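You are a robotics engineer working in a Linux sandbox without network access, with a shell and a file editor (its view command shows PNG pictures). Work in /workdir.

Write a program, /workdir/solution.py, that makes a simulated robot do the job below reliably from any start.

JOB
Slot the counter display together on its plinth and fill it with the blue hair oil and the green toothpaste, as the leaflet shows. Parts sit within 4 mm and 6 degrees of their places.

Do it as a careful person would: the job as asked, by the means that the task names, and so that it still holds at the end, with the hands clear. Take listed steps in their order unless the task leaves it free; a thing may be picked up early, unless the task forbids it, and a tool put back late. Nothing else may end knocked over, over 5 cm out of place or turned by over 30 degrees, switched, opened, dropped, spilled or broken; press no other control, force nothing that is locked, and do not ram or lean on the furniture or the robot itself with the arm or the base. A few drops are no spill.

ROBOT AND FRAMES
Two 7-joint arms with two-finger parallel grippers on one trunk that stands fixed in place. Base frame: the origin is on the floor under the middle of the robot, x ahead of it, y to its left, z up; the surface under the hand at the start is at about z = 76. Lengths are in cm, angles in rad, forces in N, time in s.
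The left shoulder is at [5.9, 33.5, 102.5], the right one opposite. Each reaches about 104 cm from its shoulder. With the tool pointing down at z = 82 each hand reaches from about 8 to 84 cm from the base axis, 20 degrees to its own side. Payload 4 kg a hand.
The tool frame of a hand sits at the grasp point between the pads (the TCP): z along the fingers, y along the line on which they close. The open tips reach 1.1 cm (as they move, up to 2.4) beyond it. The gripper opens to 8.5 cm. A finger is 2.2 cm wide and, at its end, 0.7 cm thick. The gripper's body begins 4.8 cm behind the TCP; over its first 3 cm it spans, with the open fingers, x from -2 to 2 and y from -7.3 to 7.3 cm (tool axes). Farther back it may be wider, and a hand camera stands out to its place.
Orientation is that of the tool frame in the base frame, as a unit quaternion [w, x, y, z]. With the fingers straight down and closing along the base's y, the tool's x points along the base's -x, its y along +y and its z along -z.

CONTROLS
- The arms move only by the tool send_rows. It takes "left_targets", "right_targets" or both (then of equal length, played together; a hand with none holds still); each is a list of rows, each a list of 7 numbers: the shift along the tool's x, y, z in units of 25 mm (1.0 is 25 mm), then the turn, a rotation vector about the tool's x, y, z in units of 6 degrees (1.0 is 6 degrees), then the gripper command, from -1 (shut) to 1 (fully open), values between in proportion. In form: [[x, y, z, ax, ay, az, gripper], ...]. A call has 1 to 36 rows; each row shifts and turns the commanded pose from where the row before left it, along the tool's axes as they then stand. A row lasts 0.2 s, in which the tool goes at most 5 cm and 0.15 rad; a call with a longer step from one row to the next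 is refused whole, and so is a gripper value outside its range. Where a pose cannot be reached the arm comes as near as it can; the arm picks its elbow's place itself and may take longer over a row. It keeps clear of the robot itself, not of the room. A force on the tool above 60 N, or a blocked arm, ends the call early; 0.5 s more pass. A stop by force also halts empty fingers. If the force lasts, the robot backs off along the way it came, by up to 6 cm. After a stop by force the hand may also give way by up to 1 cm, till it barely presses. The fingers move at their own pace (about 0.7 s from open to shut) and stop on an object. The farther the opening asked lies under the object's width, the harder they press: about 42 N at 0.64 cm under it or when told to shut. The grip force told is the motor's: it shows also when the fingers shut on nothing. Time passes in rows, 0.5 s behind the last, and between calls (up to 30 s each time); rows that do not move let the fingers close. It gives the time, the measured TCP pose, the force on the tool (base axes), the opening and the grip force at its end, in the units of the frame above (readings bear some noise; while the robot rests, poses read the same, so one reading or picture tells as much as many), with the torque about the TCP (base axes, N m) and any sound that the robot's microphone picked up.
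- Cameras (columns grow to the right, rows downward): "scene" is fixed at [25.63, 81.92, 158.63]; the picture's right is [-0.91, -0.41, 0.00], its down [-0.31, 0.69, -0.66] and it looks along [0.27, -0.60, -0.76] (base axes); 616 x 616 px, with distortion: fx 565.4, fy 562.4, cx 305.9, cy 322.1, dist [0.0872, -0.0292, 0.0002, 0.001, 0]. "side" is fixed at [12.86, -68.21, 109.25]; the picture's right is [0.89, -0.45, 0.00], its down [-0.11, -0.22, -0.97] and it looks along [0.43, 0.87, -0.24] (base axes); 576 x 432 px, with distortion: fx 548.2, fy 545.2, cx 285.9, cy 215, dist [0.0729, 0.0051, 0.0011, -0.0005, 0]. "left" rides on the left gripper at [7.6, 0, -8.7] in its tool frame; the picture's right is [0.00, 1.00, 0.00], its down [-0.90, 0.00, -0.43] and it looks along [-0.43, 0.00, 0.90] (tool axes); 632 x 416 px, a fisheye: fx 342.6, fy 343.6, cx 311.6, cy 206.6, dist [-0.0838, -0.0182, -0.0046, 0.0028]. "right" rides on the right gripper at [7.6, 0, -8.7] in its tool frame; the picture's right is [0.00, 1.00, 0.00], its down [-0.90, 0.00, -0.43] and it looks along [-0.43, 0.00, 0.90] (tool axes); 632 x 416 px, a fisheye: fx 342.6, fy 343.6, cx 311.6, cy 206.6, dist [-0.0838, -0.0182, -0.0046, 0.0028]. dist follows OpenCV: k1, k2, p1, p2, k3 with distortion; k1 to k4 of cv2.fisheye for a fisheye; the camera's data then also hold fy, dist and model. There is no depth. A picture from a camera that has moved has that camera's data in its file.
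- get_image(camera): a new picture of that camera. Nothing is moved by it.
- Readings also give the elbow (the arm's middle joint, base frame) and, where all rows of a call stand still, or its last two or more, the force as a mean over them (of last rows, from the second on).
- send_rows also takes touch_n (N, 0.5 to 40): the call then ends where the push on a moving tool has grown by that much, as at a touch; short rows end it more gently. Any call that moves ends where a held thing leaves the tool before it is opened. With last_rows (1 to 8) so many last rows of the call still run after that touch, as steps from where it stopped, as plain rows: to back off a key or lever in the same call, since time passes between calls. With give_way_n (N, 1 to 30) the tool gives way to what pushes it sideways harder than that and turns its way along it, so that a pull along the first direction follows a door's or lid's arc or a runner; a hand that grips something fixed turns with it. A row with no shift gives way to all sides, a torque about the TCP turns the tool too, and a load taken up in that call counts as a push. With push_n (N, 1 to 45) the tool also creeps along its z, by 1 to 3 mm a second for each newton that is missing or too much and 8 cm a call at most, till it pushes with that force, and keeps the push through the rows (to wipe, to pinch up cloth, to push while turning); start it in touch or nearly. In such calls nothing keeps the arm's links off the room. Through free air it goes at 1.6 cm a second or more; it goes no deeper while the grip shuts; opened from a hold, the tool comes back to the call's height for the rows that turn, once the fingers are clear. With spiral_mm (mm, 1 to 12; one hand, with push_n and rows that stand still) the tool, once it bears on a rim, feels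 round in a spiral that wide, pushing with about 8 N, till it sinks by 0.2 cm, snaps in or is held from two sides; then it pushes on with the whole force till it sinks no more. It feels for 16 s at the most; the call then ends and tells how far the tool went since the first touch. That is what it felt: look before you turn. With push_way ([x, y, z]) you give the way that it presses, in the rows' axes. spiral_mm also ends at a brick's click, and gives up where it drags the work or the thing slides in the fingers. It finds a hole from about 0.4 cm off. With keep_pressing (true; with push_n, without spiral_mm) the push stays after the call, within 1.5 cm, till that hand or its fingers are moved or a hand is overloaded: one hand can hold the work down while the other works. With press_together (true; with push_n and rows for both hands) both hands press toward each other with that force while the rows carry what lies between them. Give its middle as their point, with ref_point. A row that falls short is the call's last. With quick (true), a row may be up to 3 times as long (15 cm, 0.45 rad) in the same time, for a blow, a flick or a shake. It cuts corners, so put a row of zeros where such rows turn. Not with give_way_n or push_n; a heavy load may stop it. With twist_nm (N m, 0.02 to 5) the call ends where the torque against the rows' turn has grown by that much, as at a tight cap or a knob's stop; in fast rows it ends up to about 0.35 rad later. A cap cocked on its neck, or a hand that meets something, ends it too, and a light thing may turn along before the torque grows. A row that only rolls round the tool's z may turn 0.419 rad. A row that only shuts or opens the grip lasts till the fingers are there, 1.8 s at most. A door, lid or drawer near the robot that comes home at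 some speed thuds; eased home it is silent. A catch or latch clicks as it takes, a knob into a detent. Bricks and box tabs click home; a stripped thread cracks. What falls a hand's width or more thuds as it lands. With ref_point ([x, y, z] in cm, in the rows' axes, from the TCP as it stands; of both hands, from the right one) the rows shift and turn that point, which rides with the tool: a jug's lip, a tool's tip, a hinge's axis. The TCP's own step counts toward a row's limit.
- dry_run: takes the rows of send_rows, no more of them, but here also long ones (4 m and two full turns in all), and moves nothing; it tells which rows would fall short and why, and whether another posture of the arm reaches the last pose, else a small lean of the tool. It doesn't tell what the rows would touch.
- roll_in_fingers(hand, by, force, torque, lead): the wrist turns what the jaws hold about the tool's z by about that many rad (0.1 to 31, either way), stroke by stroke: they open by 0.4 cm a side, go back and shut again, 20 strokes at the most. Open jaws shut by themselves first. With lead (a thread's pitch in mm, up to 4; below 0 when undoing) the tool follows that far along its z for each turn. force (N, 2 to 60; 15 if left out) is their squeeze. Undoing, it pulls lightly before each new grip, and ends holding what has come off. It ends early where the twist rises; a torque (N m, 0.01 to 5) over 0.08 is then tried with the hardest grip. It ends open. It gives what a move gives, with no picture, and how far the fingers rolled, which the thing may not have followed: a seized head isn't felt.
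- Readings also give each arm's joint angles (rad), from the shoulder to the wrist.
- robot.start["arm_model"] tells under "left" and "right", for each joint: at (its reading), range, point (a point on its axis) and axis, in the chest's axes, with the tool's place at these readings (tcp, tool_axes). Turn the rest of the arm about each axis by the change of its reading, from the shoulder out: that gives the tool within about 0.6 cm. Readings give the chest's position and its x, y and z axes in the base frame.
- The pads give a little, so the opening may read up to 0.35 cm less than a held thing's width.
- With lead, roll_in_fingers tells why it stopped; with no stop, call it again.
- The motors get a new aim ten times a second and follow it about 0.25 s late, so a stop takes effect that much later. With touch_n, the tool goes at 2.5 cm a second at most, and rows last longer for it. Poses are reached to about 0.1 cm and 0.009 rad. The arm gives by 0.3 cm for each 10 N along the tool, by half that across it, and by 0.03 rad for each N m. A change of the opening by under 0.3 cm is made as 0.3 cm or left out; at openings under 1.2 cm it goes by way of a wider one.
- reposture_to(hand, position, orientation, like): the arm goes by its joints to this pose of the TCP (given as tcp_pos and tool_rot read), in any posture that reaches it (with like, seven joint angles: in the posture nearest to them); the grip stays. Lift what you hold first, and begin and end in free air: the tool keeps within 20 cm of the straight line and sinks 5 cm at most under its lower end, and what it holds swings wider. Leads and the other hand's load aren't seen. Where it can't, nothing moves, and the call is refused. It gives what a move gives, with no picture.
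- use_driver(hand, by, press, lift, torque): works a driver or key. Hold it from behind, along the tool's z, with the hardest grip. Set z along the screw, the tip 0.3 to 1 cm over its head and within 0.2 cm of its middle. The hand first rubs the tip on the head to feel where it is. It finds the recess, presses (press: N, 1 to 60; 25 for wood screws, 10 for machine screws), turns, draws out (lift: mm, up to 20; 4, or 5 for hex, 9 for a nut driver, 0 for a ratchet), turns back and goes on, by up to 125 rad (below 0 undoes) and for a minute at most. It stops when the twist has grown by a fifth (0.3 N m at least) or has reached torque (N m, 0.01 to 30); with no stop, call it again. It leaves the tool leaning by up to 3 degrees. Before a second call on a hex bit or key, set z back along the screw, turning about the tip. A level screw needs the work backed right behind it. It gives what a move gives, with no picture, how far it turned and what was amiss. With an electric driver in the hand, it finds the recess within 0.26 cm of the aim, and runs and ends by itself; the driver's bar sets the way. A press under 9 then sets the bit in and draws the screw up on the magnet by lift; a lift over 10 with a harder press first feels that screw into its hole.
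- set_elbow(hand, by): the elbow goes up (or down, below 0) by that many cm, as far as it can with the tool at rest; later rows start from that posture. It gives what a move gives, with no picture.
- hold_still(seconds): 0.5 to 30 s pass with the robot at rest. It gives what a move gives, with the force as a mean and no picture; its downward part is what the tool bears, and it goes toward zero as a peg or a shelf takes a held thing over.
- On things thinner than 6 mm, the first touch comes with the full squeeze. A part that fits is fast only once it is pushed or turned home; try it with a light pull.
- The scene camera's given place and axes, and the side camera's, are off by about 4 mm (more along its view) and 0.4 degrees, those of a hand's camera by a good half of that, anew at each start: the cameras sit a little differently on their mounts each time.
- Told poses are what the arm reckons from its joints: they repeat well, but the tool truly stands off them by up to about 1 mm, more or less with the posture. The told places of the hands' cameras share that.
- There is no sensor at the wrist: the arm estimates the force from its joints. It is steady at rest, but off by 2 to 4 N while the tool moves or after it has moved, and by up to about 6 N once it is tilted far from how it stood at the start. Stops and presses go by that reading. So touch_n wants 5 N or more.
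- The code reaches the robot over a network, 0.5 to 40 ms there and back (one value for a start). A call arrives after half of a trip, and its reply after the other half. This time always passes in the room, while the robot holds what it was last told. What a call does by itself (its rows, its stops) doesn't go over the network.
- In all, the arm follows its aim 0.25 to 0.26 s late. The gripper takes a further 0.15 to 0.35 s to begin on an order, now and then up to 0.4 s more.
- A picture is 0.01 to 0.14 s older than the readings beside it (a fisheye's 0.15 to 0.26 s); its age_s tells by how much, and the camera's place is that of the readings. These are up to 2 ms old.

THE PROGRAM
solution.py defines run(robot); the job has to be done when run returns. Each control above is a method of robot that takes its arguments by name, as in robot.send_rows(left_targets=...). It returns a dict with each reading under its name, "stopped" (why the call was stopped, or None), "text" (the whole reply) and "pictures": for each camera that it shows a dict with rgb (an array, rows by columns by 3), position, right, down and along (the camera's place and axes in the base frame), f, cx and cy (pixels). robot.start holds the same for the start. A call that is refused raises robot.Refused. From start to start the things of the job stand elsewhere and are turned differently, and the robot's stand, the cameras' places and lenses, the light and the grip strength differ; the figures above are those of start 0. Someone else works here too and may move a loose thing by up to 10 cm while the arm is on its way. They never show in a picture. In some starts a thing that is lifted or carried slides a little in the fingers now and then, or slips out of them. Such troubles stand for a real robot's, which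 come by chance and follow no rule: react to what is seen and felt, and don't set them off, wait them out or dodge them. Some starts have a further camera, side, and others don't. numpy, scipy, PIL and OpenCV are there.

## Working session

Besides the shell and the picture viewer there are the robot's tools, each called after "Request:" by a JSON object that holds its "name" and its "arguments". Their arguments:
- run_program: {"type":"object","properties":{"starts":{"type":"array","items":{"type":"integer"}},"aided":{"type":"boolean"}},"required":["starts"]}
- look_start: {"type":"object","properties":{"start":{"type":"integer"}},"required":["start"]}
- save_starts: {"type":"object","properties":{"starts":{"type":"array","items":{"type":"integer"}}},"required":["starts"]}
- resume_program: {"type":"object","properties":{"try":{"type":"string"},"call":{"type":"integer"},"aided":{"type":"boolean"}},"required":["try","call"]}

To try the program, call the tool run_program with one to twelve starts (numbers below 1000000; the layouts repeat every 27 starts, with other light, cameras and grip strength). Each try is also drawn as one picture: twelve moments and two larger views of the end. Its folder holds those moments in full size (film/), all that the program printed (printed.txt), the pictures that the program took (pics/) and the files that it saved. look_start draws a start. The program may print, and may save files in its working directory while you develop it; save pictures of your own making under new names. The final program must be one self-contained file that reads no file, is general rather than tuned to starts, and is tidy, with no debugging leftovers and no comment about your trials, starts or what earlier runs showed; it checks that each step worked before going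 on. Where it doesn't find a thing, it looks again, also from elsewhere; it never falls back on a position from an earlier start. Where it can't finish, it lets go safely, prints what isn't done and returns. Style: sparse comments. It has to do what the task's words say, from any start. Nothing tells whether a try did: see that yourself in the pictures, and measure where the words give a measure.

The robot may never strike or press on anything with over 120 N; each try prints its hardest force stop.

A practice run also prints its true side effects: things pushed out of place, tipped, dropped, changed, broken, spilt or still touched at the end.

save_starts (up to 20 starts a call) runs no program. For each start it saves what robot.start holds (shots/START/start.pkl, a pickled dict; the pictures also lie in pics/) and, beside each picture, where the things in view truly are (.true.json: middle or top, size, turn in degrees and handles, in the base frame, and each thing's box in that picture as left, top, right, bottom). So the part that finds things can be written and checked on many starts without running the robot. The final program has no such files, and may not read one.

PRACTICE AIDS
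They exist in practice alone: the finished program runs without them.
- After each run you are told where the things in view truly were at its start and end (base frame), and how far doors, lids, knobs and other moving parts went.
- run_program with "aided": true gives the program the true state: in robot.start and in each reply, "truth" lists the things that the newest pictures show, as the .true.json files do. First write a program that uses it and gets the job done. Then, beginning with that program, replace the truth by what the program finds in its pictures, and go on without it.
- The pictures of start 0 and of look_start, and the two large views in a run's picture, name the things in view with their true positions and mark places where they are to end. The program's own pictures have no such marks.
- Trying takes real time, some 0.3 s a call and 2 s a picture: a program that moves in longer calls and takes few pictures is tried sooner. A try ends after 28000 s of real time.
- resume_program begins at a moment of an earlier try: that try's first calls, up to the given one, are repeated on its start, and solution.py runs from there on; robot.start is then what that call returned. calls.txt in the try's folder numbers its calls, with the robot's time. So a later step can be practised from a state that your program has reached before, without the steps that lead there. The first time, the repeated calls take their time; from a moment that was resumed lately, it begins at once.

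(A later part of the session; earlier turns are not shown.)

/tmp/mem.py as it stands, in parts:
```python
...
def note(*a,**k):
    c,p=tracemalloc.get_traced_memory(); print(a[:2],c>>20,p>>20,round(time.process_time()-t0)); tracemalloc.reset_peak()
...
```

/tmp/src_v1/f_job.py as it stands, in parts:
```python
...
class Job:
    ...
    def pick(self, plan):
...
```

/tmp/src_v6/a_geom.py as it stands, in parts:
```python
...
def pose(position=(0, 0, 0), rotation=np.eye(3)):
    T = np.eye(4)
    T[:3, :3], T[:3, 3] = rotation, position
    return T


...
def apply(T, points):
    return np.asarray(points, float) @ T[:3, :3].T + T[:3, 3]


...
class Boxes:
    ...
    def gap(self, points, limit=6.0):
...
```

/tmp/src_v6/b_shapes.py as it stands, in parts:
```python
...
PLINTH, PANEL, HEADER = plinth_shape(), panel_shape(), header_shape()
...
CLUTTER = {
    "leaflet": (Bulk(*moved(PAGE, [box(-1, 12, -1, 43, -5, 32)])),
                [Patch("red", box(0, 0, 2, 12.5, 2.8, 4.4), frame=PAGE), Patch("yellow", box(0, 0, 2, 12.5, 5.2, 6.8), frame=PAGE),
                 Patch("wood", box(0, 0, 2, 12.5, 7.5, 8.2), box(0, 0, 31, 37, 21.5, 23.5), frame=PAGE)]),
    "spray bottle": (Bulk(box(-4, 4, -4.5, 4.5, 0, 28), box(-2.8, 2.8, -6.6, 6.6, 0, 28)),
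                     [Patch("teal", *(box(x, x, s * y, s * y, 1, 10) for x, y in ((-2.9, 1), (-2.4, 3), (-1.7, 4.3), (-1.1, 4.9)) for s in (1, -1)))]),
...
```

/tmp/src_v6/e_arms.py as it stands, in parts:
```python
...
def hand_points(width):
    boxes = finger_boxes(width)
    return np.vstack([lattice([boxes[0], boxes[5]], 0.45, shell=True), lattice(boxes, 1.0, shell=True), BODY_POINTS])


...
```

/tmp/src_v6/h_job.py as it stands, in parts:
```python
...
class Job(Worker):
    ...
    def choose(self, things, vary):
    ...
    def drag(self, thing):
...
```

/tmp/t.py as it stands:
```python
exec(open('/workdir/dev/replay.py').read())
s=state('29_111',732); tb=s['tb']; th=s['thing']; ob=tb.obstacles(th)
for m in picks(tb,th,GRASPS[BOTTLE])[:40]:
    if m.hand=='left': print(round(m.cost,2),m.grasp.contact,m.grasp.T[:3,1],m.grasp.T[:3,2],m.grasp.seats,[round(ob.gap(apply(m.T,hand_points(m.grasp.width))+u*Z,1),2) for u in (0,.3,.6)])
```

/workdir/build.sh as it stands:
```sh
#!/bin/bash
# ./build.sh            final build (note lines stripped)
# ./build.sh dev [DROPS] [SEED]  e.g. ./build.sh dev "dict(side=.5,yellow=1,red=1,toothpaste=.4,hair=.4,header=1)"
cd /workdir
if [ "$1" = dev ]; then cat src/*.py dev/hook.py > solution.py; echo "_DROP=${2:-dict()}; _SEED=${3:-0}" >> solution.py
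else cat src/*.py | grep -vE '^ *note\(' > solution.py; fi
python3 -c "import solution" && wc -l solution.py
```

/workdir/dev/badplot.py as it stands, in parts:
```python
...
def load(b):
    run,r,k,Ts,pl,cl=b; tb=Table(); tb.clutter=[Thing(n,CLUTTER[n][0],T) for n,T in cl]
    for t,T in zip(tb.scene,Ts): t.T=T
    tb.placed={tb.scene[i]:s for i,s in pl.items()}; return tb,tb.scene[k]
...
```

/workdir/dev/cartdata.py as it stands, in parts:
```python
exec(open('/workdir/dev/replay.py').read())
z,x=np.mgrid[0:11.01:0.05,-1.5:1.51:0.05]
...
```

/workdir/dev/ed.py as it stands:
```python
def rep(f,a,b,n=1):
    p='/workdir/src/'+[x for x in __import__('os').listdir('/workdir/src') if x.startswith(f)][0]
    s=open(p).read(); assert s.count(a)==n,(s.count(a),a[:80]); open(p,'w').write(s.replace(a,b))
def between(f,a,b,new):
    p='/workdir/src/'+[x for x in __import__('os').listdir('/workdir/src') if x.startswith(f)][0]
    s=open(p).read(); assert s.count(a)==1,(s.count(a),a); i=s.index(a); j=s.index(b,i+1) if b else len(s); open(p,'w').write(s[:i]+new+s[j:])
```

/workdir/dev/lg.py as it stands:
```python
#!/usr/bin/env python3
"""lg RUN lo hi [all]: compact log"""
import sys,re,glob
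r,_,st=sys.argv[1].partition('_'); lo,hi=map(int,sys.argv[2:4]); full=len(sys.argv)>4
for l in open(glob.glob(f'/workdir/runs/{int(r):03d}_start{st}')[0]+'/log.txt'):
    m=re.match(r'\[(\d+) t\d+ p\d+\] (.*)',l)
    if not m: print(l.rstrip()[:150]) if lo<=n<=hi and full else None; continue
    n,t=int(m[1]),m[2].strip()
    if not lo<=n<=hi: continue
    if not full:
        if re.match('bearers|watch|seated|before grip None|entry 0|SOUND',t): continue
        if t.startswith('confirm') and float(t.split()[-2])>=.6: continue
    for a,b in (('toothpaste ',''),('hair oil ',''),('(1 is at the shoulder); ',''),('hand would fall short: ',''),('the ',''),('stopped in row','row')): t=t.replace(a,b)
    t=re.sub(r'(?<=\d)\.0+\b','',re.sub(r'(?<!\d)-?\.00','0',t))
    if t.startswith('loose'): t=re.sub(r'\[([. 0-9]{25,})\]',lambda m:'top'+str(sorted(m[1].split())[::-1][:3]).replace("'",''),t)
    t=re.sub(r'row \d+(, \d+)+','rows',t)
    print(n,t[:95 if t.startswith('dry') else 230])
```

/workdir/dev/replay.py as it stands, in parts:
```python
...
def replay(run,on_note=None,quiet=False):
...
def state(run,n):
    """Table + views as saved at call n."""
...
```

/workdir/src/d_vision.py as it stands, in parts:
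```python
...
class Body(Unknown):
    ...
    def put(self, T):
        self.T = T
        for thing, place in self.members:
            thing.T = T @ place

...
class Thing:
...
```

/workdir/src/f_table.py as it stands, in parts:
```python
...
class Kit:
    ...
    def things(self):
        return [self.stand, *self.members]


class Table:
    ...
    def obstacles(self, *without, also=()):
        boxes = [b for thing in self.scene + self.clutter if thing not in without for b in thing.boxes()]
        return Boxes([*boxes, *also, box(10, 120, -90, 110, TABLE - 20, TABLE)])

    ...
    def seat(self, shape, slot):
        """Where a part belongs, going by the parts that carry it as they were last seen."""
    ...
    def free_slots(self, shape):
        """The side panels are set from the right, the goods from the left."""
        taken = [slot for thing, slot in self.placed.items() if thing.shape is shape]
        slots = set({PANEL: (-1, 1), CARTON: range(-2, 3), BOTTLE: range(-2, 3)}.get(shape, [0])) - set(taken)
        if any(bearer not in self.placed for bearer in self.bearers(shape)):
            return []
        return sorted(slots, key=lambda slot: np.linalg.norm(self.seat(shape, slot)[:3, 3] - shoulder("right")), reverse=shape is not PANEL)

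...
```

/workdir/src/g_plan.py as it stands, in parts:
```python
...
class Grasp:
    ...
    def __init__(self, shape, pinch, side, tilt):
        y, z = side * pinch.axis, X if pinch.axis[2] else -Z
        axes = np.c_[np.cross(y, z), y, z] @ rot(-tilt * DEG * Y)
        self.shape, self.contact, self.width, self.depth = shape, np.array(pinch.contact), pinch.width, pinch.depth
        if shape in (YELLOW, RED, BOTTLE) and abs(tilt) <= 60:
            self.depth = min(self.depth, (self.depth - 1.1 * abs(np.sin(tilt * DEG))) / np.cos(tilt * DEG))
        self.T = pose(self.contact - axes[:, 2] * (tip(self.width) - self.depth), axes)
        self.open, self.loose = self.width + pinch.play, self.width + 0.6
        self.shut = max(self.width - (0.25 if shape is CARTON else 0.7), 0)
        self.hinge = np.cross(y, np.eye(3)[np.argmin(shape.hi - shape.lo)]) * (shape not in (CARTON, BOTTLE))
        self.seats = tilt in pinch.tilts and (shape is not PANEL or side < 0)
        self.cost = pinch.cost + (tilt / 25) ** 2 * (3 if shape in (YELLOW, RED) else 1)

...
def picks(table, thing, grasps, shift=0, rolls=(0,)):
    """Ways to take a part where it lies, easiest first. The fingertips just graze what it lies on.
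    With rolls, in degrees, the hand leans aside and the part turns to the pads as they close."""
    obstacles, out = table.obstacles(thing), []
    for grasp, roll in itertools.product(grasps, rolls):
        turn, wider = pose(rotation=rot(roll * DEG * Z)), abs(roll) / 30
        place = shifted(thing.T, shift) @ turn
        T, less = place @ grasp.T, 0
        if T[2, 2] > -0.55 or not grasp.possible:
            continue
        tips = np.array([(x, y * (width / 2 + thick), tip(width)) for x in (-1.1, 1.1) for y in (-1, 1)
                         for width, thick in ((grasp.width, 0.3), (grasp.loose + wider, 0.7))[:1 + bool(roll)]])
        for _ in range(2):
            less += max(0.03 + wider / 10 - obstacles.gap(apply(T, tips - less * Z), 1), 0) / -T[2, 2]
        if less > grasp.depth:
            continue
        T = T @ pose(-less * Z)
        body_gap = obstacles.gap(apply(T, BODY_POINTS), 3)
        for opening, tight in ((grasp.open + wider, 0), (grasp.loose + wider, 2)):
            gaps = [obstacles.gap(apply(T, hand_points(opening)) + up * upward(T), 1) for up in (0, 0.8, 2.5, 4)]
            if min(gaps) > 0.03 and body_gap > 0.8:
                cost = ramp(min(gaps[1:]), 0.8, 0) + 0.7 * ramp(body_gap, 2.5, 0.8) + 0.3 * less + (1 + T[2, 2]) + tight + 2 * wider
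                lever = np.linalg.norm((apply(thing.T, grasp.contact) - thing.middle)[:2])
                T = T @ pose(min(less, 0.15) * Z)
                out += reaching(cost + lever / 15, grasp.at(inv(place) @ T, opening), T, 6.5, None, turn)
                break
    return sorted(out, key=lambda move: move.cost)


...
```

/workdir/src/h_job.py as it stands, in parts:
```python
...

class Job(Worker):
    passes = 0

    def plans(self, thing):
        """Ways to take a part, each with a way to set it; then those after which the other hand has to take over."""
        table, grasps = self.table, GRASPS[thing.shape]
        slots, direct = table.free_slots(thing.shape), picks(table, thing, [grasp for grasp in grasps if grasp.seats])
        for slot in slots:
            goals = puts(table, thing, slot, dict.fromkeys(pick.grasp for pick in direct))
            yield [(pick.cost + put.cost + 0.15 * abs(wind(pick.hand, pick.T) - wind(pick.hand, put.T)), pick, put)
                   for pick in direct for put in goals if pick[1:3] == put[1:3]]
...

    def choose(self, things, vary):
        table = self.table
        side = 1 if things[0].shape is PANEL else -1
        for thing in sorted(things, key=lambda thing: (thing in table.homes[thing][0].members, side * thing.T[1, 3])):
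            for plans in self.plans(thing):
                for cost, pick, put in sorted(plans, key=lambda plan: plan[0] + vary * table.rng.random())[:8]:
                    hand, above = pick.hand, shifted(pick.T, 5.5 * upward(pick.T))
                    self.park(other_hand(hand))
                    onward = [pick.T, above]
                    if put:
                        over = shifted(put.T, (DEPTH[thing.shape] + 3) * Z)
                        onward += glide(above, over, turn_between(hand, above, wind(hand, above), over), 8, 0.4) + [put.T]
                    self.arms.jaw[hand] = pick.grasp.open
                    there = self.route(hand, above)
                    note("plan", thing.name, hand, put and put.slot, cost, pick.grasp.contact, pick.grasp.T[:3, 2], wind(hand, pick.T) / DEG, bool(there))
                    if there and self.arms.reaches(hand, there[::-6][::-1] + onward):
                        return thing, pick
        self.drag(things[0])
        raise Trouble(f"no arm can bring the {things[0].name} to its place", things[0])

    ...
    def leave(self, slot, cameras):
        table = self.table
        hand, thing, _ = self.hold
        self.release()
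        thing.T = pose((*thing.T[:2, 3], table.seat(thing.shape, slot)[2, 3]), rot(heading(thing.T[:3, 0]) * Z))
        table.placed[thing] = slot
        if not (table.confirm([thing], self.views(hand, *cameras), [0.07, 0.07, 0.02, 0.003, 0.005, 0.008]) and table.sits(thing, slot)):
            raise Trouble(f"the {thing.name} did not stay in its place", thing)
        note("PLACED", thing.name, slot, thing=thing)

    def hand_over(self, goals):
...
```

```bash
cd /workdir && python3 - <<'E'
exec(open('/workdir/dev/ed.py').read())
rep('g_','''        if less > grasp.depth:
            continue
        T = T @ pose(-less * Z)
''','''        T = T @ pose(-less * Z)
        if less > grasp.depth or obstacles.gap(apply(T, hand_points(grasp.width)), 1) < -0.03:
            continue
''')
rep('g_','''pose(min(less, 0.15) * Z)''','''pose(min(less, 0.15) * grasp.hinge.any() * Z)''')
rep('g_','''The fingertips just graze what it lies on.''','''The fingertips just graze what a plate lies on.''')
rep('g_','''        self.shape, self.contact, self.width, self.depth = shape, np.array(pinch.contact), pinch.width, pinch.depth
''','''        self.shape, self.pinch, self.contact, self.width, self.depth = shape, pinch, np.array(pinch.contact), pinch.width, pinch.depth
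''')
rep('h_','''class Job(Worker):
    passes = 0
''','''class Job(Worker):
    passes, tried = 0, ()
''')
rep('h_','''    def choose(self, things, vary):
        table = self.table
''','''    def choose(self, things, vary):
        """The next part and how to take it. A pinch that has come to nothing twice is left out while there are others."""
        table = self.table
''')
rep('h_','''            for plans in self.plans(thing):
''','''            for plans in self.plans(thing):
                plans = [plan for plan in plans if sum(plan[1].grasp.pinch is pinch for pinch in self.tried) < 2]
''')
rep('h_','''                        return thing, pick
        self.drag(things[0])
''','''                        self.tried += (pick.grasp.pinch,)
                        return thing, pick
        if self.tried:
            self.tried = ()
            return self.choose(things, vary)
        self.drag(things[0])
''')
rep('h_','''        note("PLACED", thing.name, slot, thing=thing)
''','''        self.tried = ()
        note("PLACED", thing.name, slot, thing=thing)
''')
E
python3 /tmp/t.py | head -8; cat dev/mc.py; grep -n "def hand_points" -B2 -A8 src/*.py
```

```text
0.0 [0.  0.  5.2] [1. 0. 0.] [ 0.     0.5   -0.866] False [0.9, 0.9, 0.9]
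0.03 [0.  0.  5.2] [-1. -0. -0.] [ 0.     0.5   -0.866] False [0.9, 0.9, 0.9]
0.13 [0.  0.  9.6] [1. 0. 0.] [ 0.     0.5   -0.866] False [0.07, 0.37, 0.67]
0.16 [0.  0.  3.4] [-1. -0. -0.] [ 0.     0.5   -0.866] False [0.38, 0.41, 0.59]
0.17 [0.  0.  9.6] [-1. -0. -0.] [-0.     0.53  -0.848] True [0.11, 0.41, 0.71]
0.17 [0.  0.  9.6] [-1. -0. -0.] [-0.     0.643 -0.766] True [0.25, 0.5, 0.78]
0.18 [0.  0.  9.6] [-1. -0. -0.] [ 0.     0.5   -0.866] False [0.07, 0.37, 0.67]
0.23 [0.  0.  9.6] [-1. -0. -0.] [-0.     0.407 -0.914] True [0.01, 0.31, 0.6]
"""mc SHAPES N: share of random drop places with a plan"""
import sys,time,collections; sys.path.insert(0,'/workdir/dev')
from replay import *
class J(Job):
    def __init__(s,tb): s.table=tb
res=collections.defaultdict(collections.Counter); L=pickle.load(open('/tmp/leaf.pkl','rb')); want=sys.argv[1].split(','); N=int(sys.argv[2]); bad=[]
SN={PANEL:'panel',YELLOW:'yellow',RED:'red',CARTON:'carton',BOTTLE:'bottle',HEADER:'header'}
for i,(run,(n,cl)) in enumerate(L.items()):
    tb=state(run,n)['tb']; job=J(tb); tb.placed={}; tb.clutter=[Thing(k,CLUTTER[k][0],T) for k,T in cl]
    for k in tb.kits[1:]: k.put(k.stand.T)
    for step in tb.steps: step.sort(key=lambda t:-t.T[1,3])
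    for step in tb.steps:
      for j,th in enumerate(step):
        sh=th.shape; slot=tb.free_slots(sh)[0]; seat=tb.seat(sh,slot); home=th.middle; ob=tb.obstacles(th); done=0; rng=np.random.default_rng([i,tb.parts.index(th)])
        rest=[(t,t.T) for t in step[j+1:]] if sh is not PANEL else []
        for (t,_),sl in zip(rest,tb.free_slots(sh)): t.T=tb.seat(sh,sl); tb.placed[t]=sl
        for _ in range(3000*(SN[sh] in want)):
            if done>=N: break
            R=rot(rng.uniform(0,7)*Z)@{PANEL:rot(rng.choice([-1,1])*np.pi/2*Y),YELLOW:np.eye(3),RED:np.eye(3)}.get(sh,rot(np.pi/2*X))
            s=rng.random(); p=s*home+(1-s)*apply(seat,sh.middle)+rng.normal(0,6,3)
            T=pose(p,R)@pose(-sh.middle); T=shifted(T,(TABLE-apply(T,sh.points)[:,2].min())*Z)
            if ob.gap(apply(T,sh.hull))<-.01 or p[0]<tb.area[0,0]: continue
            th.T=T; done+=1; t=time.time()
            r='plan' if any(job.plans(th)) else 'notaker' if picks(tb,th,GRASPS[sh]) else 'drag' if any(True for _ in drags(tb,th)) else 'none'
            res[SN[sh]][r]+=1
            if r!='plan': bad.append((run,r,tb.scene.index(th),[t.T for t in tb.scene],{tb.scene.index(t):s for t,s in tb.placed.items()},cl))
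        for t,T in rest: t.T=T; del tb.placed[t]
        th.T=seat; tb.placed[th]=slot
for k,v in res.items(): print(k,dict(v))
pickle.dump(bad,open(f'/tmp/bad_{want[0]}.pkl','wb'))
src/e_arms.py-67-
src/e_arms.py-68-@lru_cache(maxsize=None)
src/e_arms.py:69:def hand_points(width):
src/e_arms.py-70-    boxes = finger_boxes(width)
src/e_arms.py-71-    return np.vstack([lattice([boxes[0], boxes[5]], 0.45, shell=True), lattice(boxes, 1.0, shell=True), BODY_POINTS])
src/e_arms.py-72-
src/e_arms.py-73-
src/e_arms.py-74-class Arms:
src/e_arms.py-75-    def __init__(self, robot):
src/e_arms.py-76-        self.robot, self.now = robot, robot.start
src/e_arms.py-77-        self.aim = {hand: self.tool(hand) for hand in HANDS}
```

```bash
cd /workdir && cat > /tmp/t.py <<'E'
exec(open('/workdir/dev/replay.py').read())
class J(Job):
    def __init__(s,tb): s.table=tb
L=pickle.load(open('/tmp/leaf.pkl','rb'))
for run,(n,cl) in list(L.items())[:6]:
    tb=state(run,n)['tb']; job=J(tb); tb.placed={}; tb.clutter=[Thing(k,CLUTTER[k][0],T) for k,T in cl]
    for k in tb.kits[1:]: k.put(k.stand.T)
    out=[]
    for step in tb.steps:
        for th in sorted(step,key=lambda t:t.T[1,3]*(1 if t.shape is PANEL else -1)):
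            for tier,pl in enumerate(job.plans(th)):
                if pl: out.append((tier,len(pl),round(min(p[0] for p in pl),1))); break
            slot=tb.free_slots(th.shape)[0]; th.T=tb.seat(th.shape,slot); tb.placed[th]=slot
    print(run,' '.join('%d/%d/%.1f'%o for o in out))
E
(SRC=/tmp/src_v6 python3 /tmp/t.py > /tmp/a.txt &  python3 /tmp/t.py > /tmp/b.txt; wait); cat /tmp/a.txt; diff /tmp/a.txt /tmp/b.txt
```

```text
17_20 0/5/1.1 0/3/5.5 0/100/0.7 0/35/0.3 0/12/1.4 0/30/1.1 0/34/0.9 0/34/0.6 0/30/0.5 0/48/0.2 0/54/0.2 0/53/0.1 0/52/0.1 0/51/0.1 0/80/0.1
17_17 0/4/3.6 0/3/7.5 0/103/0.6 0/33/0.2 0/24/0.1 0/41/0.2 0/41/0.5 0/38/0.7 0/29/0.7 0/43/0.1 0/50/0.1 0/59/0.1 0/58/0.2 0/54/0.1 0/80/0.1
16_22 0/5/2.8 0/5/2.2 0/114/0.7 0/35/0.3 0/17/1.6 0/30/1.1 0/40/0.4 0/41/0.3 0/30/0.1 0/41/0.6 0/41/0.3 0/45/0.2 0/43/0.2 0/41/0.1 0/83/0.7
16_21 0/5/1.8 0/4/2.2 0/96/0.7 0/33/0.3 0/27/1.1 0/34/1.5 0/37/2.0 0/36/1.1 0/29/1.2 0/44/0.2 0/49/0.3 0/58/0.3 0/52/0.3 0/45/0.2 0/80/0.1
14_53 0/4/2.3 0/5/1.9 0/22/2.2 0/23/0.2 0/21/1.6 0/27/3.3 0/24/3.5 0/22/4.1 0/14/4.6 0/33/0.3 0/29/0.6 0/30/0.7 0/28/1.2 0/22/1.6 0/67/0.2
13_39 0/5/2.3 0/5/3.2 0/76/0.9 0/25/0.2 0/26/0.2 0/30/0.3 0/29/1.1 0/29/1.4 0/19/1.9 0/36/0.1 0/40/0.1 0/44/0.2 0/46/0.3 0/46/0.5 0/80/0.1
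```

```bash
cd /workdir && python3 dev/lg.py 29_122 185 245 | grep -v " dry " | cut -c1-200
```

```text
186 plan red shelf left 0 .64 [0 -1.66 .25] [0 0 -1] 145.90 True
196 gripped 1.12 41.90 [.60 .10 -1.20] | T 42.5 -7 77.9 y-84 t0 d[.11 -.01 .05] 0.5
201 load <.01 .07 -.03|-0 0.4 -0.3> [.98 .95]  | T 42.6 -7 84.3 y-84 t0 d[-.02 -.03 .06] 0.3
201 lifted True
207 FORCED DROP red shelf 1 28
207 travel left [42.60 26.83 86.79] dropped
208 TROUBLE red shelf slipped out of fingers
221 spot [57 -26.50 84]
225 spot [58.50 -26.50 83.50]
225 loose [58.50 -26.50 83.50] [.50 .49 .48] [.42 .42 .41] | T -10.1 -46.6 2.2 y-138 t90 d[70.27 23.97 86.05] 19.7 myt57
229 spot [58.50 -27 83.50]
229 loose [58.50 -27 83.50] [.35 .34 .33] [.27 .24 .22] | T -10.1 -46.6 2.2 y-138 t90 d[69.74 39.60 79.69] 49.5 myt87
233 spot [59.50 -27.50 83]
233 loose [59.50 -27.50 83] [.34 .33 .32] [.28 .26 .25] | T -10.1 -46.6 2.2 y-138 t90 d[82.12 11.49 90.23] -38.8 myt72
237 spot [59.50 -27.50 83.50]
237 loose [59.50 -27.50 83.50] [.35 .35 .34] [.26 .24 .22] | T -10.1 -46.6 2.2 y-138 t90 d[70.14 38.24 77.62] 51.3 myt5
241 spot [59 -27.50 83.50]
241 loose [59 -27.50 83.50] [.36 .34 .33] [.42 .41 .27] | T -10.1 -46.6 2.2 y-138 t90 d[70.42 39.79 76.69] 49.3 myt3
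241 TROUBLE could not find red shelf
```

```bash
cd /workdir && ./build.sh dev "dict(side=.25,yellow=.3,red=.2,toothpaste=.5,hair=.4,header=.4)" 2
```

```text
2100 solution.py
```

Request:
{"name": "run_program", "arguments": {"starts": [119,124,116,111,130,133], "aided": true}}

```text
start 119: the program ran to its end; ended at 2123 s after 1333 calls; force stops 0; side effects: none; picture: runs/030_start119/film.png
truly, at the start (base frame, cm): display plinth middle [59.8, 10.0, 77.1], turned -109.0 degrees; blue side panel middle [62.8, 45.4, 84.8], turned -65.0 degrees; blue side panel middle [66.1, 38.1, 84.8], turned -65.0 degrees; red shelf middle [51.3, -20.1, 77.8], turned -79.0 degrees; yellow shelf middle [58.7, -18.7, 77.8], turned -79.0 degrees; header card middle [47.0, 41.3, 80.2], turned -91.0 degrees; blue hair oil bottle middle [70.8, -10.4, 81.8], turned -97.0 degrees; green toothpaste carton middle [76.8, -11.1, 82.1], turned -97.0 degrees; blue hair oil bottle middle [70.2, -15.1, 81.8], turned -97.0 degrees; green toothpaste carton middle [76.2, -15.9, 82.1], turned -97.0 degrees; blue hair oil bottle middle [69.6, -19.9, 81.8], turned -97.0 degrees; green toothpaste carton middle [75.6, -20.6, 82.1], turned -97.0 degrees; blue hair oil bottle middle [69.0, -24.6, 81.8], turned -97.0 degrees; green toothpaste carton middle [75.0, -25.4, 82.1], turned -97.0 degrees; blue hair oil bottle middle [68.4, -29.4, 81.8], turned -97.0 degrees; green toothpaste carton middle [74.4, -30.2, 82.1], turned -97.0 degrees
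truly, at the end (base frame, cm): display plinth middle [59.8, 10.0, 77.1], turned -109.0 degrees; blue side panel middle [63.3, 20.2, 84.8], turned -108.0 degrees; blue side panel middle [56.4, -0.2, 84.8], turned -109.0 degrees; red shelf middle [56.7, 11.1, 81.4], turned -109.0 degrees; yellow shelf middle [61.5, 9.4, 83.4], turned -109.0 degrees; header card middle [64.7, 8.3, 92.8], turned -108.0 degrees; blue hair oil bottle middle [59.0, 18.2, 83.4], turned -108.0 degrees; green toothpaste carton middle [63.9, 16.7, 83.7], turned -109.0 degrees; blue hair oil bottle middle [57.9, 14.6, 83.4], turned 71.0 degrees; green toothpaste carton middle [62.7, 13.0, 83.7], turned -109.0 degrees; blue hair oil bottle middle [56.7, 11.1, 83.4], turned -108.0 degrees; green toothpaste carton middle [61.5, 9.3, 83.7], turned 70.0 degrees; blue hair oil bottle middle [55.5, 7.5, 83.4], turned -108.0 degrees; green toothpaste carton middle [60.1, 5.7, 83.7], turned 71.0 degrees; blue hair oil bottle middle [54.2, 3.9, 83.4], turned -110.0 degrees; green toothpaste carton middle [59.0, 2.2, 83.7], turned -109.0 degrees
111: the side panel slipped out of the fingers
367: the toothpaste carton slipped out of the fingers
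501: the toothpaste carton slipped out of the fingers
620: the toothpaste carton slipped out of the fingers
721: the toothpaste carton slipped out of the fingers
823: the hair oil bottle slipped out of the fingers
918: the hair oil bottle slipped out of the fingers
1047: the hair oil bottle slipped out of the fingers
1139: the hair oil bottle slipped out of the fingers
1242: the header card slipped out of the fingers
placed 15 worst [.17 1.00]

start 124: the program ran to its end; ended at 1634 s after 1035 calls; force stops 0; side effects: none; picture: runs/030_start124/film.png
truly, at the start (base frame, cm): display plinth middle [45.9, 24.9, 77.1], turned 153.0 degrees; blue side panel middle [56.3, 51.9, 84.8], turned -98.0 degrees; blue side panel middle [55.2, 44.0, 84.8], turned -98.0 degrees; red shelf middle [40.9, -5.0, 77.8], turned -90.0 degrees; yellow shelf middle [48.5, -5.0, 77.8], turned -90.0 degrees; header card middle [39.7, 51.8, 80.2], turned -76.0 degrees; blue hair oil bottle middle [59.3, 2.4, 81.8], turned -72.0 degrees; green toothpaste carton middle [65.0, 4.3, 82.1], turned -72.0 degrees; blue hair oil bottle middle [60.8, -2.1, 81.8], turned -72.0 degrees; green toothpaste carton middle [66.5, -0.3, 82.1], turned -72.0 degrees; blue hair oil bottle middle [62.3, -6.7, 81.8], turned -72.0 degrees; green toothpaste carton middle [68.0, -4.8, 82.1], turned -72.0 degrees; blue hair oil bottle middle [63.8, -11.3, 81.8], turned -72.0 degrees; green toothpaste carton middle [69.5, -9.4, 82.1], turned -72.0 degrees; blue hair oil bottle middle [65.3, -15.8, 81.8], turned -72.0 degrees; green toothpaste carton middle [71.0, -13.9, 82.1], turned -72.0 degrees
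truly, at the end (base frame, cm): display plinth middle [45.9, 24.9, 77.1], turned 153.0 degrees; blue side panel middle [55.5, 20.0, 84.8], turned -27.0 degrees; blue side panel middle [36.3, 29.7, 84.8], turned -27.0 degrees; red shelf middle [44.3, 21.9, 81.4], turned -27.0 degrees; yellow shelf middle [46.7, 26.4, 83.4], turned -27.0 degrees; header card middle [48.2, 29.3, 92.8], turned 153.0 degrees; blue hair oil bottle middle [51.0, 18.4, 83.4], turned -26.0 degrees; green toothpaste carton middle [53.5, 22.9, 83.7], turned -27.0 degrees; blue hair oil bottle middle [47.7, 20.2, 83.4], turned -26.0 degrees; green toothpaste carton middle [50.1, 24.7, 83.7], turned 153.0 degrees; blue hair oil bottle middle [44.3, 21.9, 83.4], turned -27.0 degrees; green toothpaste carton middle [46.7, 26.4, 83.7], turned 153.0 degrees; blue hair oil bottle middle [40.9, 23.7, 83.4], turned -27.0 degrees; green toothpaste carton middle [43.3, 28.2, 83.7], turned 153.0 degrees; blue hair oil bottle middle [37.6, 25.3, 83.4], turned -27.0 degrees; green toothpaste carton middle [39.9, 29.8, 83.7], turned -27.0 degrees
209: the red shelf slipped out of the fingers
383: the toothpaste carton slipped out of the fingers
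827: the hair oil bottle slipped out of the fingers
909: the header card slipped out of the fingers
placed 15 worst [.15 1.00]

start 116: the program ran to its end; ended at 1719 s after 1061 calls; force stops 0; side effects: none; picture: runs/030_start116/film.png
truly, at the start (base frame, cm): display plinth middle [61.0, 16.6, 77.1], turned -95.0 degrees; blue side panel middle [63.6, 51.1, 84.8], turned -112.0 degrees; blue side panel middle [60.6, 43.6, 84.8], turned -112.0 degrees; red shelf middle [51.1, -12.0, 77.8], turned -94.0 degrees; yellow shelf middle [58.7, -12.5, 77.8], turned -94.0 degrees; header card middle [47.5, 44.8, 80.2], turned -86.0 degrees; blue hair oil bottle middle [68.5, -5.4, 81.8], turned -90.0 degrees; green toothpaste carton middle [74.5, -5.3, 82.1], turned -90.0 degrees; blue hair oil bottle middle [68.6, -10.2, 81.8], turned -90.0 degrees; green toothpaste carton middle [74.6, -10.1, 82.1], turned -90.0 degrees; blue hair oil bottle middle [68.6, -15.0, 81.8], turned -90.0 degrees; green toothpaste carton middle [74.6, -14.9, 82.1], turned -90.0 degrees; blue hair oil bottle middle [68.6, -19.8, 81.8], turned -90.0 degrees; green toothpaste carton middle [74.6, -19.7, 82.1], turned -90.0 degrees; blue hair oil bottle middle [68.6, -24.6, 81.8], turned -90.0 degrees; green toothpaste carton middle [74.6, -24.5, 82.1], turned -90.0 degrees
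truly, at the end (base frame, cm): display plinth middle [61.0, 16.6, 77.1], turned -95.0 degrees; blue side panel middle [61.9, 27.3, 84.8], turned -95.0 degrees; blue side panel middle [60.0, 5.8, 84.8], turned -95.0 degrees; red shelf middle [57.6, 16.9, 81.4], turned -95.0 degrees; yellow shelf middle [62.7, 16.4, 83.4], turned -95.0 degrees; header card middle [66.0, 16.2, 92.8], turned -95.0 degrees; blue hair oil bottle middle [58.3, 24.4, 83.4], turned -95.0 degrees; green toothpaste carton middle [63.3, 24.0, 83.7], turned -95.0 degrees; blue hair oil bottle middle [58.0, 20.6, 83.4], turned -95.0 degrees; green toothpaste carton middle [63.0, 20.2, 83.7], turned 85.0 degrees; blue hair oil bottle middle [57.7, 16.8, 83.4], turned -95.0 degrees; green toothpaste carton middle [62.7, 16.4, 83.7], turned -96.0 degrees; blue hair oil bottle middle [57.3, 13.2, 83.4], turned -95.0 degrees; green toothpaste carton middle [62.4, 12.6, 83.7], turned 84.0 degrees; blue hair oil bottle middle [57.0, 9.3, 83.4], turned -95.0 degrees; green toothpaste carton middle [62.0, 8.8, 83.7], turned -95.0 degrees
149: the side panel did not stay in its place
323: the toothpaste carton slipped out of the fingers
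513: the toothpaste carton slipped out of the fingers
659: the toothpaste carton slipped out of the fingers
802: the hair oil bottle slipped out of the fingers
placed 15 worst [.14 180.00]

start 111: the program ran to its end; ended at 2321 s after 1505 calls; force stops 0; side effects: none; picture: runs/030_start111/film.png
truly, at the start (base frame, cm): display plinth middle [48.0, 20.2, 77.1], turned -83.0 degrees; blue side panel middle [48.9, 49.7, 84.8], turned -106.0 degrees; blue side panel middle [46.7, 42.0, 84.8], turned -106.0 degrees; red shelf middle [39.2, -12.4, 77.8], turned -90.0 degrees; yellow shelf middle [46.8, -12.5, 77.8], turned -90.0 degrees; header card middle [32.3, 42.5, 80.2], turned -73.0 degrees; blue hair oil bottle middle [56.9, -1.7, 81.8], turned -91.0 degrees; green toothpaste carton middle [62.9, -1.8, 82.1], turned -91.0 degrees; blue hair oil bottle middle [56.8, -6.5, 81.8], turned -91.0 degrees; green toothpaste carton middle [62.8, -6.6, 82.1], turned -91.0 degrees; blue hair oil bottle middle [56.8, -11.3, 81.8], turned -91.0 degrees; green toothpaste carton middle [62.8, -11.4, 82.1], turned -91.0 degrees; blue hair oil bottle middle [56.7, -16.1, 81.8], turned -91.0 degrees; green toothpaste carton middle [62.7, -16.2, 82.1], turned -91.0 degrees; blue hair oil bottle middle [56.7, -20.9, 81.8], turned -91.0 degrees; green toothpaste carton middle [62.7, -21.0, 82.1], turned -91.0 degrees
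truly, at the end (base frame, cm): display plinth middle [48.0, 20.2, 77.1], turned -83.0 degrees; blue side panel middle [46.8, 30.9, 84.8], turned -83.0 degrees; blue side panel middle [49.4, 9.5, 84.8], turned -83.0 degrees; red shelf middle [44.7, 19.9, 81.4], turned -84.0 degrees; yellow shelf middle [49.8, 20.4, 83.4], turned -83.0 degrees; header card middle [53.2, 20.7, 92.8], turned -83.0 degrees; blue hair oil bottle middle [43.9, 27.5, 83.4], turned -84.0 degrees; green toothpaste carton middle [48.9, 28.0, 83.7], turned 96.0 degrees; blue hair oil bottle middle [44.2, 23.7, 83.4], turned -83.0 degrees; green toothpaste carton middle [49.3, 24.1, 83.7], turned -84.0 degrees; blue hair oil bottle middle [44.6, 19.9, 83.4], turned -84.0 degrees; green toothpaste carton middle [49.8, 20.4, 83.7], turned -84.0 degrees; blue hair oil bottle middle [45.2, 16.0, 83.4], turned -84.0 degrees; green toothpaste carton middle [50.2, 16.7, 83.7], turned -85.0 degrees; blue hair oil bottle middle [45.6, 12.3, 83.4], turned 96.0 degrees; green toothpaste carton middle [50.6, 12.9, 83.7], turned -83.0 degrees
249: the toothpaste carton slipped out of the fingers
388: the toothpaste carton does not go in
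507: the toothpaste carton slipped out of the fingers
631: the toothpaste carton slipped out of the fingers
712: the toothpaste carton slipped out of the fingers
1047: the hair oil bottle slipped out of the fingers
1080: the hair oil bottle is not where it was
1158: the hair oil bottle does not go in
1265: the hair oil bottle does not go in
1428: the header card slipped out of the fingers
placed 15 worst [.27 2.24]

start 130: the program ran to its end; ended at 1627 s after 1068 calls; force stops 0; side effects: none; picture: runs/030_start130/film.png
truly, at the start (base frame, cm): display plinth middle [49.5, 14.4, 77.1], turned 2.0 degrees; blue side panel middle [54.8, 42.7, 84.8], turned -100.0 degrees; blue side panel middle [53.4, 34.8, 84.8], turned -100.0 degrees; red shelf middle [39.7, -15.1, 77.8], turned -78.0 degrees; yellow shelf middle [47.1, -13.5, 77.8], turned -78.0 degrees; header card middle [37.6, 40.4, 80.2], turned -91.0 degrees; blue hair oil bottle middle [61.2, -12.4, 81.8], turned -98.0 degrees; green toothpaste carton middle [67.2, -13.2, 82.1], turned -98.0 degrees; blue hair oil bottle middle [60.6, -17.1, 81.8], turned -98.0 degrees; green toothpaste carton middle [66.5, -18.0, 82.1], turned -98.0 degrees; blue hair oil bottle middle [59.9, -21.9, 81.8], turned -98.0 degrees; green toothpaste carton middle [65.9, -22.7, 82.1], turned -98.0 degrees; blue hair oil bottle middle [59.3, -26.7, 81.8], turned -98.0 degrees; green toothpaste carton middle [65.2, -27.5, 82.1], turned -98.0 degrees; blue hair oil bottle middle [58.6, -31.4, 81.8], turned -98.0 degrees; green toothpaste carton middle [64.6, -32.2, 82.1], turned -98.0 degrees
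truly, at the end (base frame, cm): display plinth middle [49.5, 14.3, 77.1], turned 2.0 degrees; blue side panel middle [60.3, 14.6, 84.8], turned 2.0 degrees; blue side panel middle [38.7, 14.0, 84.8], turned 2.0 degrees; red shelf middle [49.6, 10.9, 81.4], turned 1.0 degrees; yellow shelf middle [49.4, 16.0, 83.4], turned 1.0 degrees; header card middle [49.4, 19.4, 92.8], turned -178.0 degrees; blue hair oil bottle middle [57.2, 11.1, 83.4], turned -179.0 degrees; green toothpaste carton middle [57.0, 16.2, 83.7], turned -179.0 degrees; blue hair oil bottle middle [53.4, 11.0, 83.4], turned 1.0 degrees; green toothpaste carton middle [53.2, 16.1, 83.7], turned -179.0 degrees; blue hair oil bottle middle [49.6, 10.9, 83.4], turned 1.0 degrees; green toothpaste carton middle [49.4, 15.9, 83.7], turned 1.0 degrees; blue hair oil bottle middle [45.8, 10.8, 83.4], turned 1.0 degrees; green toothpaste carton middle [45.7, 15.9, 83.7], turned 1.0 degrees; blue hair oil bottle middle [42.0, 10.8, 83.4], turned -2.0 degrees; green toothpaste carton middle [41.9, 15.9, 83.7], turned 2.0 degrees
68: the side panel slipped out of the fingers
266: the red shelf slipped out of the fingers
592: the hair oil bottle slipped out of the fingers
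793: the hair oil bottle slipped out of the fingers
986: the header card slipped out of the fingers
placed 15 worst [.18 4.00]

start 133: the program ran to its end; ended at 1916 s after 1295 calls; force stops 0; side effects: none; picture: runs/030_start133/film.png
truly, at the start (base frame, cm): display plinth middle [55.1, 28.5, 77.1], turned -88.0 degrees; blue side panel middle [54.1, 56.4, 84.8], turned -98.0 degrees; blue side panel middle [53.0, 48.5, 84.8], turned -98.0 degrees; red shelf middle [41.9, -8.0, 77.8], turned -94.0 degrees; yellow shelf middle [49.5, -8.5, 77.8], turned -94.0 degrees; header card middle [37.1, 51.6, 80.2], turned -100.0 degrees; blue hair oil bottle middle [57.9, 6.9, 81.8], turned -86.0 degrees; green toothpaste carton middle [63.9, 7.3, 82.1], turned -86.0 degrees; blue hair oil bottle middle [58.3, 2.1, 81.8], turned -86.0 degrees; green toothpaste carton middle [64.3, 2.5, 82.1], turned -86.0 degrees; blue hair oil bottle middle [58.6, -2.7, 81.8], turned -86.0 degrees; green toothpaste carton middle [64.6, -2.3, 82.1], turned -86.0 degrees; blue hair oil bottle middle [58.9, -7.5, 81.8], turned -86.0 degrees; green toothpaste carton middle [64.9, -7.0, 82.1], turned -86.0 degrees; blue hair oil bottle middle [59.3, -12.2, 81.8], turned -86.0 degrees; green toothpaste carton middle [65.3, -11.8, 82.1], turned -86.0 degrees
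truly, at the end (base frame, cm): display plinth middle [55.0, 28.5, 77.1], turned -88.0 degrees; blue side panel middle [54.5, 39.3, 84.8], turned -88.0 degrees; blue side panel middle [55.4, 17.7, 84.8], turned -88.0 degrees; red shelf middle [51.7, 28.3, 81.4], turned -88.0 degrees; yellow shelf middle [56.6, 28.6, 83.4], turned -87.0 degrees; header card middle [60.0, 28.7, 92.8], turned -88.0 degrees; blue hair oil bottle middle [51.3, 35.9, 83.4], turned -88.0 degrees; green toothpaste carton middle [56.2, 36.1, 83.7], turned -87.0 degrees; blue hair oil bottle middle [51.5, 32.2, 83.4], turned -88.0 degrees; green toothpaste carton middle [56.4, 32.3, 83.7], turned 92.0 degrees; blue hair oil bottle middle [51.7, 28.2, 83.4], turned -88.0 degrees; green toothpaste carton middle [56.6, 28.5, 83.7], turned -87.0 degrees; blue hair oil bottle middle [51.8, 24.6, 83.4], turned -88.0 degrees; green toothpaste carton middle [56.8, 24.7, 83.7], turned -88.0 degrees; blue hair oil bottle middle [52.0, 20.7, 83.4], turned -88.0 degrees; green toothpaste carton middle [57.0, 20.9, 83.7], turned -87.0 degrees
164: the yellow shelf slipped out of the fingers
326: the toothpaste carton slipped out of the fingers
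366: the toothpaste carton slipped out of the fingers
564: the toothpaste carton slipped out of the fingers
685: the hair oil bottle slipped out of the fingers
907: the hair oil bottle slipped out of the fingers
1033: the hair oil bottle slipped out of the fingers
1134: the hair oil bottle slipped out of the fingers
placed 15 worst [.24 1.41]
```

```bash
cd /workdir; grep -n "print\|FORCED\|TROUBLE\|PLACED tooth\|loose" runs/030_start116/log.txt | cut -c1-200; grep -h " print \|END" runs/030*/log.txt | cut -c1-150
```

```text
44:[112 t206 p26] FORCED DROP side panel 5 53
62:[149 t274 p36] TROUBLE the side panel did not stay in its place 
65:[168 t308 p41] loose [66.00 27.00 81.00] [.58 .54 .50] [.92 .92 .92] | T 61.9 27.3 84.8 y-95 t0 d[.05 .05 .06] -0.1
135:[297 t495 p77] PLACED toothpaste carton -2 | T 63.3 24.0 83.7 y-95 t0 d[.04 .03 .02] -0.6
144:[322 t527 p81] FORCED DROP toothpaste carton 6 22
146:[323 t529 p81] TROUBLE the toothpaste carton slipped out of the fingers 
149:[340 t558 p86] loose [73.50 .00 76.00] [.60] [.90 .89 .89] | T 73.9 3.2 76.9 y-8 t90 d[-.02 -.04 .06] -3.5 myt90
150:[340 t558 p86] print [.90 1.32 .87 1.59] | T 73.9 3.2 76.9 y-8 t90 d[-.02 -.04 .06] 0.1 myt90
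151:[340 t558 p86] print [1.62 .87 1.32 .87] | T 73.9 3.2 76.9 y-8 t90 d[-.02 -.04 .06] 0.1 myt90
200:[425 t701 p106] PLACED toothpaste carton -1 | T 63.0 20.2 83.7 y84 t0 d[.12 -.04 -.01] 0.4
226:[481 t784 p120] PLACED toothpaste carton 0 | T 62.7 16.4 83.7 y-97 t0 d[.13 -.08 .01] 1.8
236:[512 t847 p125] FORCED DROP toothpaste carton 12 24
238:[513 t848 p125] TROUBLE the toothpaste carton slipped out of the fingers 
241:[532 t886 p130] loose [79.00 3.00 76.00] [.89] [.82 .82 .82] | T 75.2 2.1 77.0 y-76 t90 d[.16 .01 -.15] 26.2 myt90
242:[532 t886 p130] print [1.23 2.04 1.29 2.04] | T 75.2 2.1 77.0 y-76 t90 d[.16 .01 -.15] 26.2 myt90
243:[537 t923 p131] print [2.94 1.73 2.91 1.83] | T 75.2 2.1 77.0 y-76 t90 d[.16 .01 -.15] 26.2 myt90
244:[541 t927 p132] print [3.08 1.87 3.05 1.97] | T 75.2 2.1 77.0 y-76 t90 d[.16 .01 -.15] 26.2 myt90
245:[541 t927 p132] print [3.08 1.87 3.05 1.97] | T 75.2 2.1 77.0 y-76 t90 d[.16 .01 -.15] 26.2 myt90
246:[541 t927 p132] print [3.08 1.87 3.05 1.97] | T 75.2 2.1 77.0 y-76 t90 d[.16 .01 -.15] 26.2 myt90
284:[624 t1049 p152] PLACED toothpaste carton 1 | T 62.4 12.6 83.7 y84 t180 d[.10 -.09 .01] 0.7 myt0
295:[658 t1120 p157] FORCED DROP toothpaste carton 4 24
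297:[659 t1122 p157] TROUBLE the toothpaste carton slipped out of the fingers 
300:[677 t1151 p162] loose [75.00 -24.50 81.50] [.47 .45] [.92 .92 .92] | T 74.6 -24.5 82.1 y-89 t0 d[.06 -.12 -.05] -0.9
328:[733 t1248 p177] PLACED toothpaste carton 2 | T 62.0 8.8 83.7 y-95 t0 d[.11 -.02 -.01] -0.2
359:[801 t1344 p193] FORCED DROP hair oil bottle 22 28
361:[802 t1346 p193] TROUBLE the hair oil bottle slipped out of the fingers 
364:[821 t1379 p198] loose [60.50 20.00 87.00] [.41 .38 .38] [.87 .87 .87] | T 60.1 19.9 86.0 y-98 t26 d[.01 .02 -.05] 0.6 myt26
[524 t796 p143] print [1.11 1.82 1.26 2.25] | T 48.6 15.2 85.0 y4 t93 d[.19 .00 .11] -0.5 myt93
[524 t796 p143] print [2.28 1.26 1.82 1.08] | T 48.6 15.2 85.0 y4 t93 d[.19 .00 .11] -0.5 myt93
[1505 t2321 p431] END real 3109.13 cpu 386.84 rss 541
[340 t558 p86] print [.90 1.32 .87 1.59] | T 73.9 3.2 76.9 y-8 t90 d[-.02 -.04 .06] 0.1 myt90
[340 t558 p86] print [1.62 .87 1.32 .87] | T 73.9 3.2 76.9 y-8 t90 d[-.02 -.04 .06] 0.1 myt90
[532 t886 p130] print [1.23 2.04 1.29 2.04] | T 75.2 2.1 77.0 y-76 t90 d[.16 .01 -.15] 26.2 myt90
[537 t923 p131] print [2.94 1.73 2.91 1.83] | T 75.2 2.1 77.0 y-76 t90 d[.16 .01 -.15] 26.2 myt90
[541 t927 p132] print [3.08 1.87 3.05 1.97] | T 75.2 2.1 77.0 y-76 t90 d[.16 .01 -.15] 26.2 myt90
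[541 t927 p132] print [3.08 1.87 3.05 1.97] | T 75.2 2.1 77.0 y-76 t90 d[.16 .01 -.15] 26.2 myt90
[541 t927 p132] print [3.08 1.87 3.05 1.97] | T 75.2 2.1 77.0 y-76 t90 d[.16 .01 -.15] 26.2 myt90
[1061 t1719 p263] END real 2266.04 cpu 298.54 rss 542
[519 t789 p128] print [1.40 .65 1.37 .68] | T 49.3 14.4 77.0 y-1 t90 d[-.08 .03 -.05] 88.1 myt90
[523 t820 p129] print [2.20 1.09 2.17 1.11] | T 49.3 14.4 77.0 y-1 t90 d[-.08 .03 -.05] 88.1 myt90
[529 t836 p130] print [3.57 1.92 3.72 1.85] | T 49.3 14.4 77.0 y-1 t90 d[-.08 .03 -.05] 88.1 myt90
[529 t836 p130] print [3.75 1.85 3.54 1.92] | T 49.3 14.4 77.0 y-1 t90 d[-.08 .03 -.05] 88.1 myt90
[639 t1015 p155] print [.43 .19 .40 .24] | T 72.3 -25.1 83.4 y-97 t33 d[-.03 -.01 .01] -0.2 myt33
[643 t1029 p156] print [1.19 .61 .97 .66] | T 72.3 -25.1 83.4 y-97 t33 d[-.03 -.01 .01] -0.2 myt33
[643 t1029 p156] print [1.19 .61 .97 .66] | T 72.3 -25.1 83.4 y-97 t33 d[-.03 -.01 .01] -0.2 myt33
[1333 t2123 p329] END real 2669.78 cpu 335.81 rss 542
[400 t645 p101] print [2.31 1.16 2.23 1.23] | T 42.9 21.3 82.7 y59 t90 d[.07 .13 .12] 16.0 myt90
[404 t657 p102] print [3.15 1.63 3.07 1.71] | T 42.9 21.3 82.7 y59 t90 d[.07 .13 .12] 16.0 myt90
[408 t666 p103] print [4.47 2.33 4.22 2.39] | T 42.9 21.3 82.7 y59 t90 d[.07 .13 .12] 16.0 myt90
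[408 t666 p103] print [4.47 2.33 4.22 2.39] | T 42.9 21.3 82.7 y59 t90 d[.07 .13 .12] 16.0 myt90
[1035 t1634 p265] END real 2280.64 cpu 325.43 rss 538
[1068 t1627 p288] END real 2171.44 cpu 265.87 rss 539
[385 t628 p103] print [1.14 .85 1.53 .85] | T 45.1 28.5 79.9 y-75 t124 d[-.01 .02 .01] 0.7 myt124
[385 t628 p103] print [1.56 .85 1.11 .85] | T 45.1 28.5 79.9 y-75 t124 d[-.01 .02 .01] 0.7 myt124
[581 t928 p152] print [1.04 .87 1.06 .96] | T 63.1 14.9 78.7 y114 t104 d[.04 .09 -.10] -1.4 myt105
[585 t944 p153] print [1.69 1.36 1.61 1.22] | T 63.1 14.9 78.7 y114 t104 d[.04 .09 -.10] -1.4 myt105
[592 t963 p154] print [2.45 1.82 2.08 1.68] | T 63.1 14.9 78.7 y114 t104 d[.04 .09 -.10] -1.4 myt105
[592 t963 p154] print [2.45 1.82 2.08 1.68] | T 63.1 14.9 78.7 y114 t104 d[.04 .09 -.10] -1.4 myt105
[1295 t1916 p294] END real 2460.63 cpu 324.71 rss 544
```

```bash
cd /workdir && python3 dev/lg.py 30_116 120 175 all | grep -v " dry " | cut -c1-190
```

```text
122 watch .50
125 confirm plinth 2 <.07 -.13 .03|0.3 0 -0.3> .92 354.09
125 load <4.32 .02 3.69|-0.2 0 -0.8> [.26 .34] [.82] | T 59.6 27.6 89.8 y-94 t0 d[-.04 .08 .13] -0.5
130 watch .56
133 confirm plinth 2 <0 .01 0|0.1 -0 0.1> .99 278.99
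133 load <.05 0 -.01|0.1 -0 0.7> [1.04 1.01]  | T 61.9 27.3 89.4 y-96 t0 d[-.09 .09 .15] 0.1
134 entry None | T 61.9 27.3 87 y-95 t0 d[-.06 .03 .18] -0.4
137 confirm plinth 2 <.01 -.01 .01|0.1 -0 0.1> .97 215.68
137 load <.07 .01 .08|0.3 -0 0.1> [.93 .90]  | T 62 27.3 87.1 y-95 t0 d[-.17 .05 .02] -0.6
141 down [0 0 0] -.15 [-1.20 2.10 2.20] | T 61.9 27.2 84.9 y-95 t0 d[-.11 .10 -.09] -0.2
144 confirm plinth 2 <-.03 -.03 .01|0 -0.1 -0.1> .98 192.50
144 load <.01 0 0|-0.1 0.7 0.1> [.90 .82]  | T 61.9 27.3 84.9 y-95 t0 d[-.17 .13 -.02] -0.3
144 seated? <-.07 -.08 -.08|-0.5 -0 0.1>
149 confirm side panel 1 <.03 .35 -.02|-0.3 -0.1 0.1> .83 260.56
149 TROUBLE side panel did not stay in its place
164 spot [66 27.50 80.50]
168 spot [66 27 81]
168 loose [66 27 81] [.58 .54 .50] [.92 .92 .92] | T 61.9 27.3 84.8 y-95 t0 d[.05 .05 .06] -0.1
168 confirm plinth 3 <-.01 .11 -.05|0.3 -0 0.3> .82 1352.79
168 confirm side panel 1 <-.02 -.10 .03|-0.4 0 -0.2> .94 539.39
168 confirm side panel 1 <.01 -.11 -.02|-0.6 0.1 -0.1> .88 259.59
169 plan yellow shelf left 0 1.21 [0 0 .25] [.14 0 -.99] 304.39 True
174 confirm shelves 3 <.03 .14 .10|-0 0 -0> .90 561.65
174 confirm yellow shelf 1 <0 -.01 -.02|-0.1 -0 -0> .96 296.50
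```

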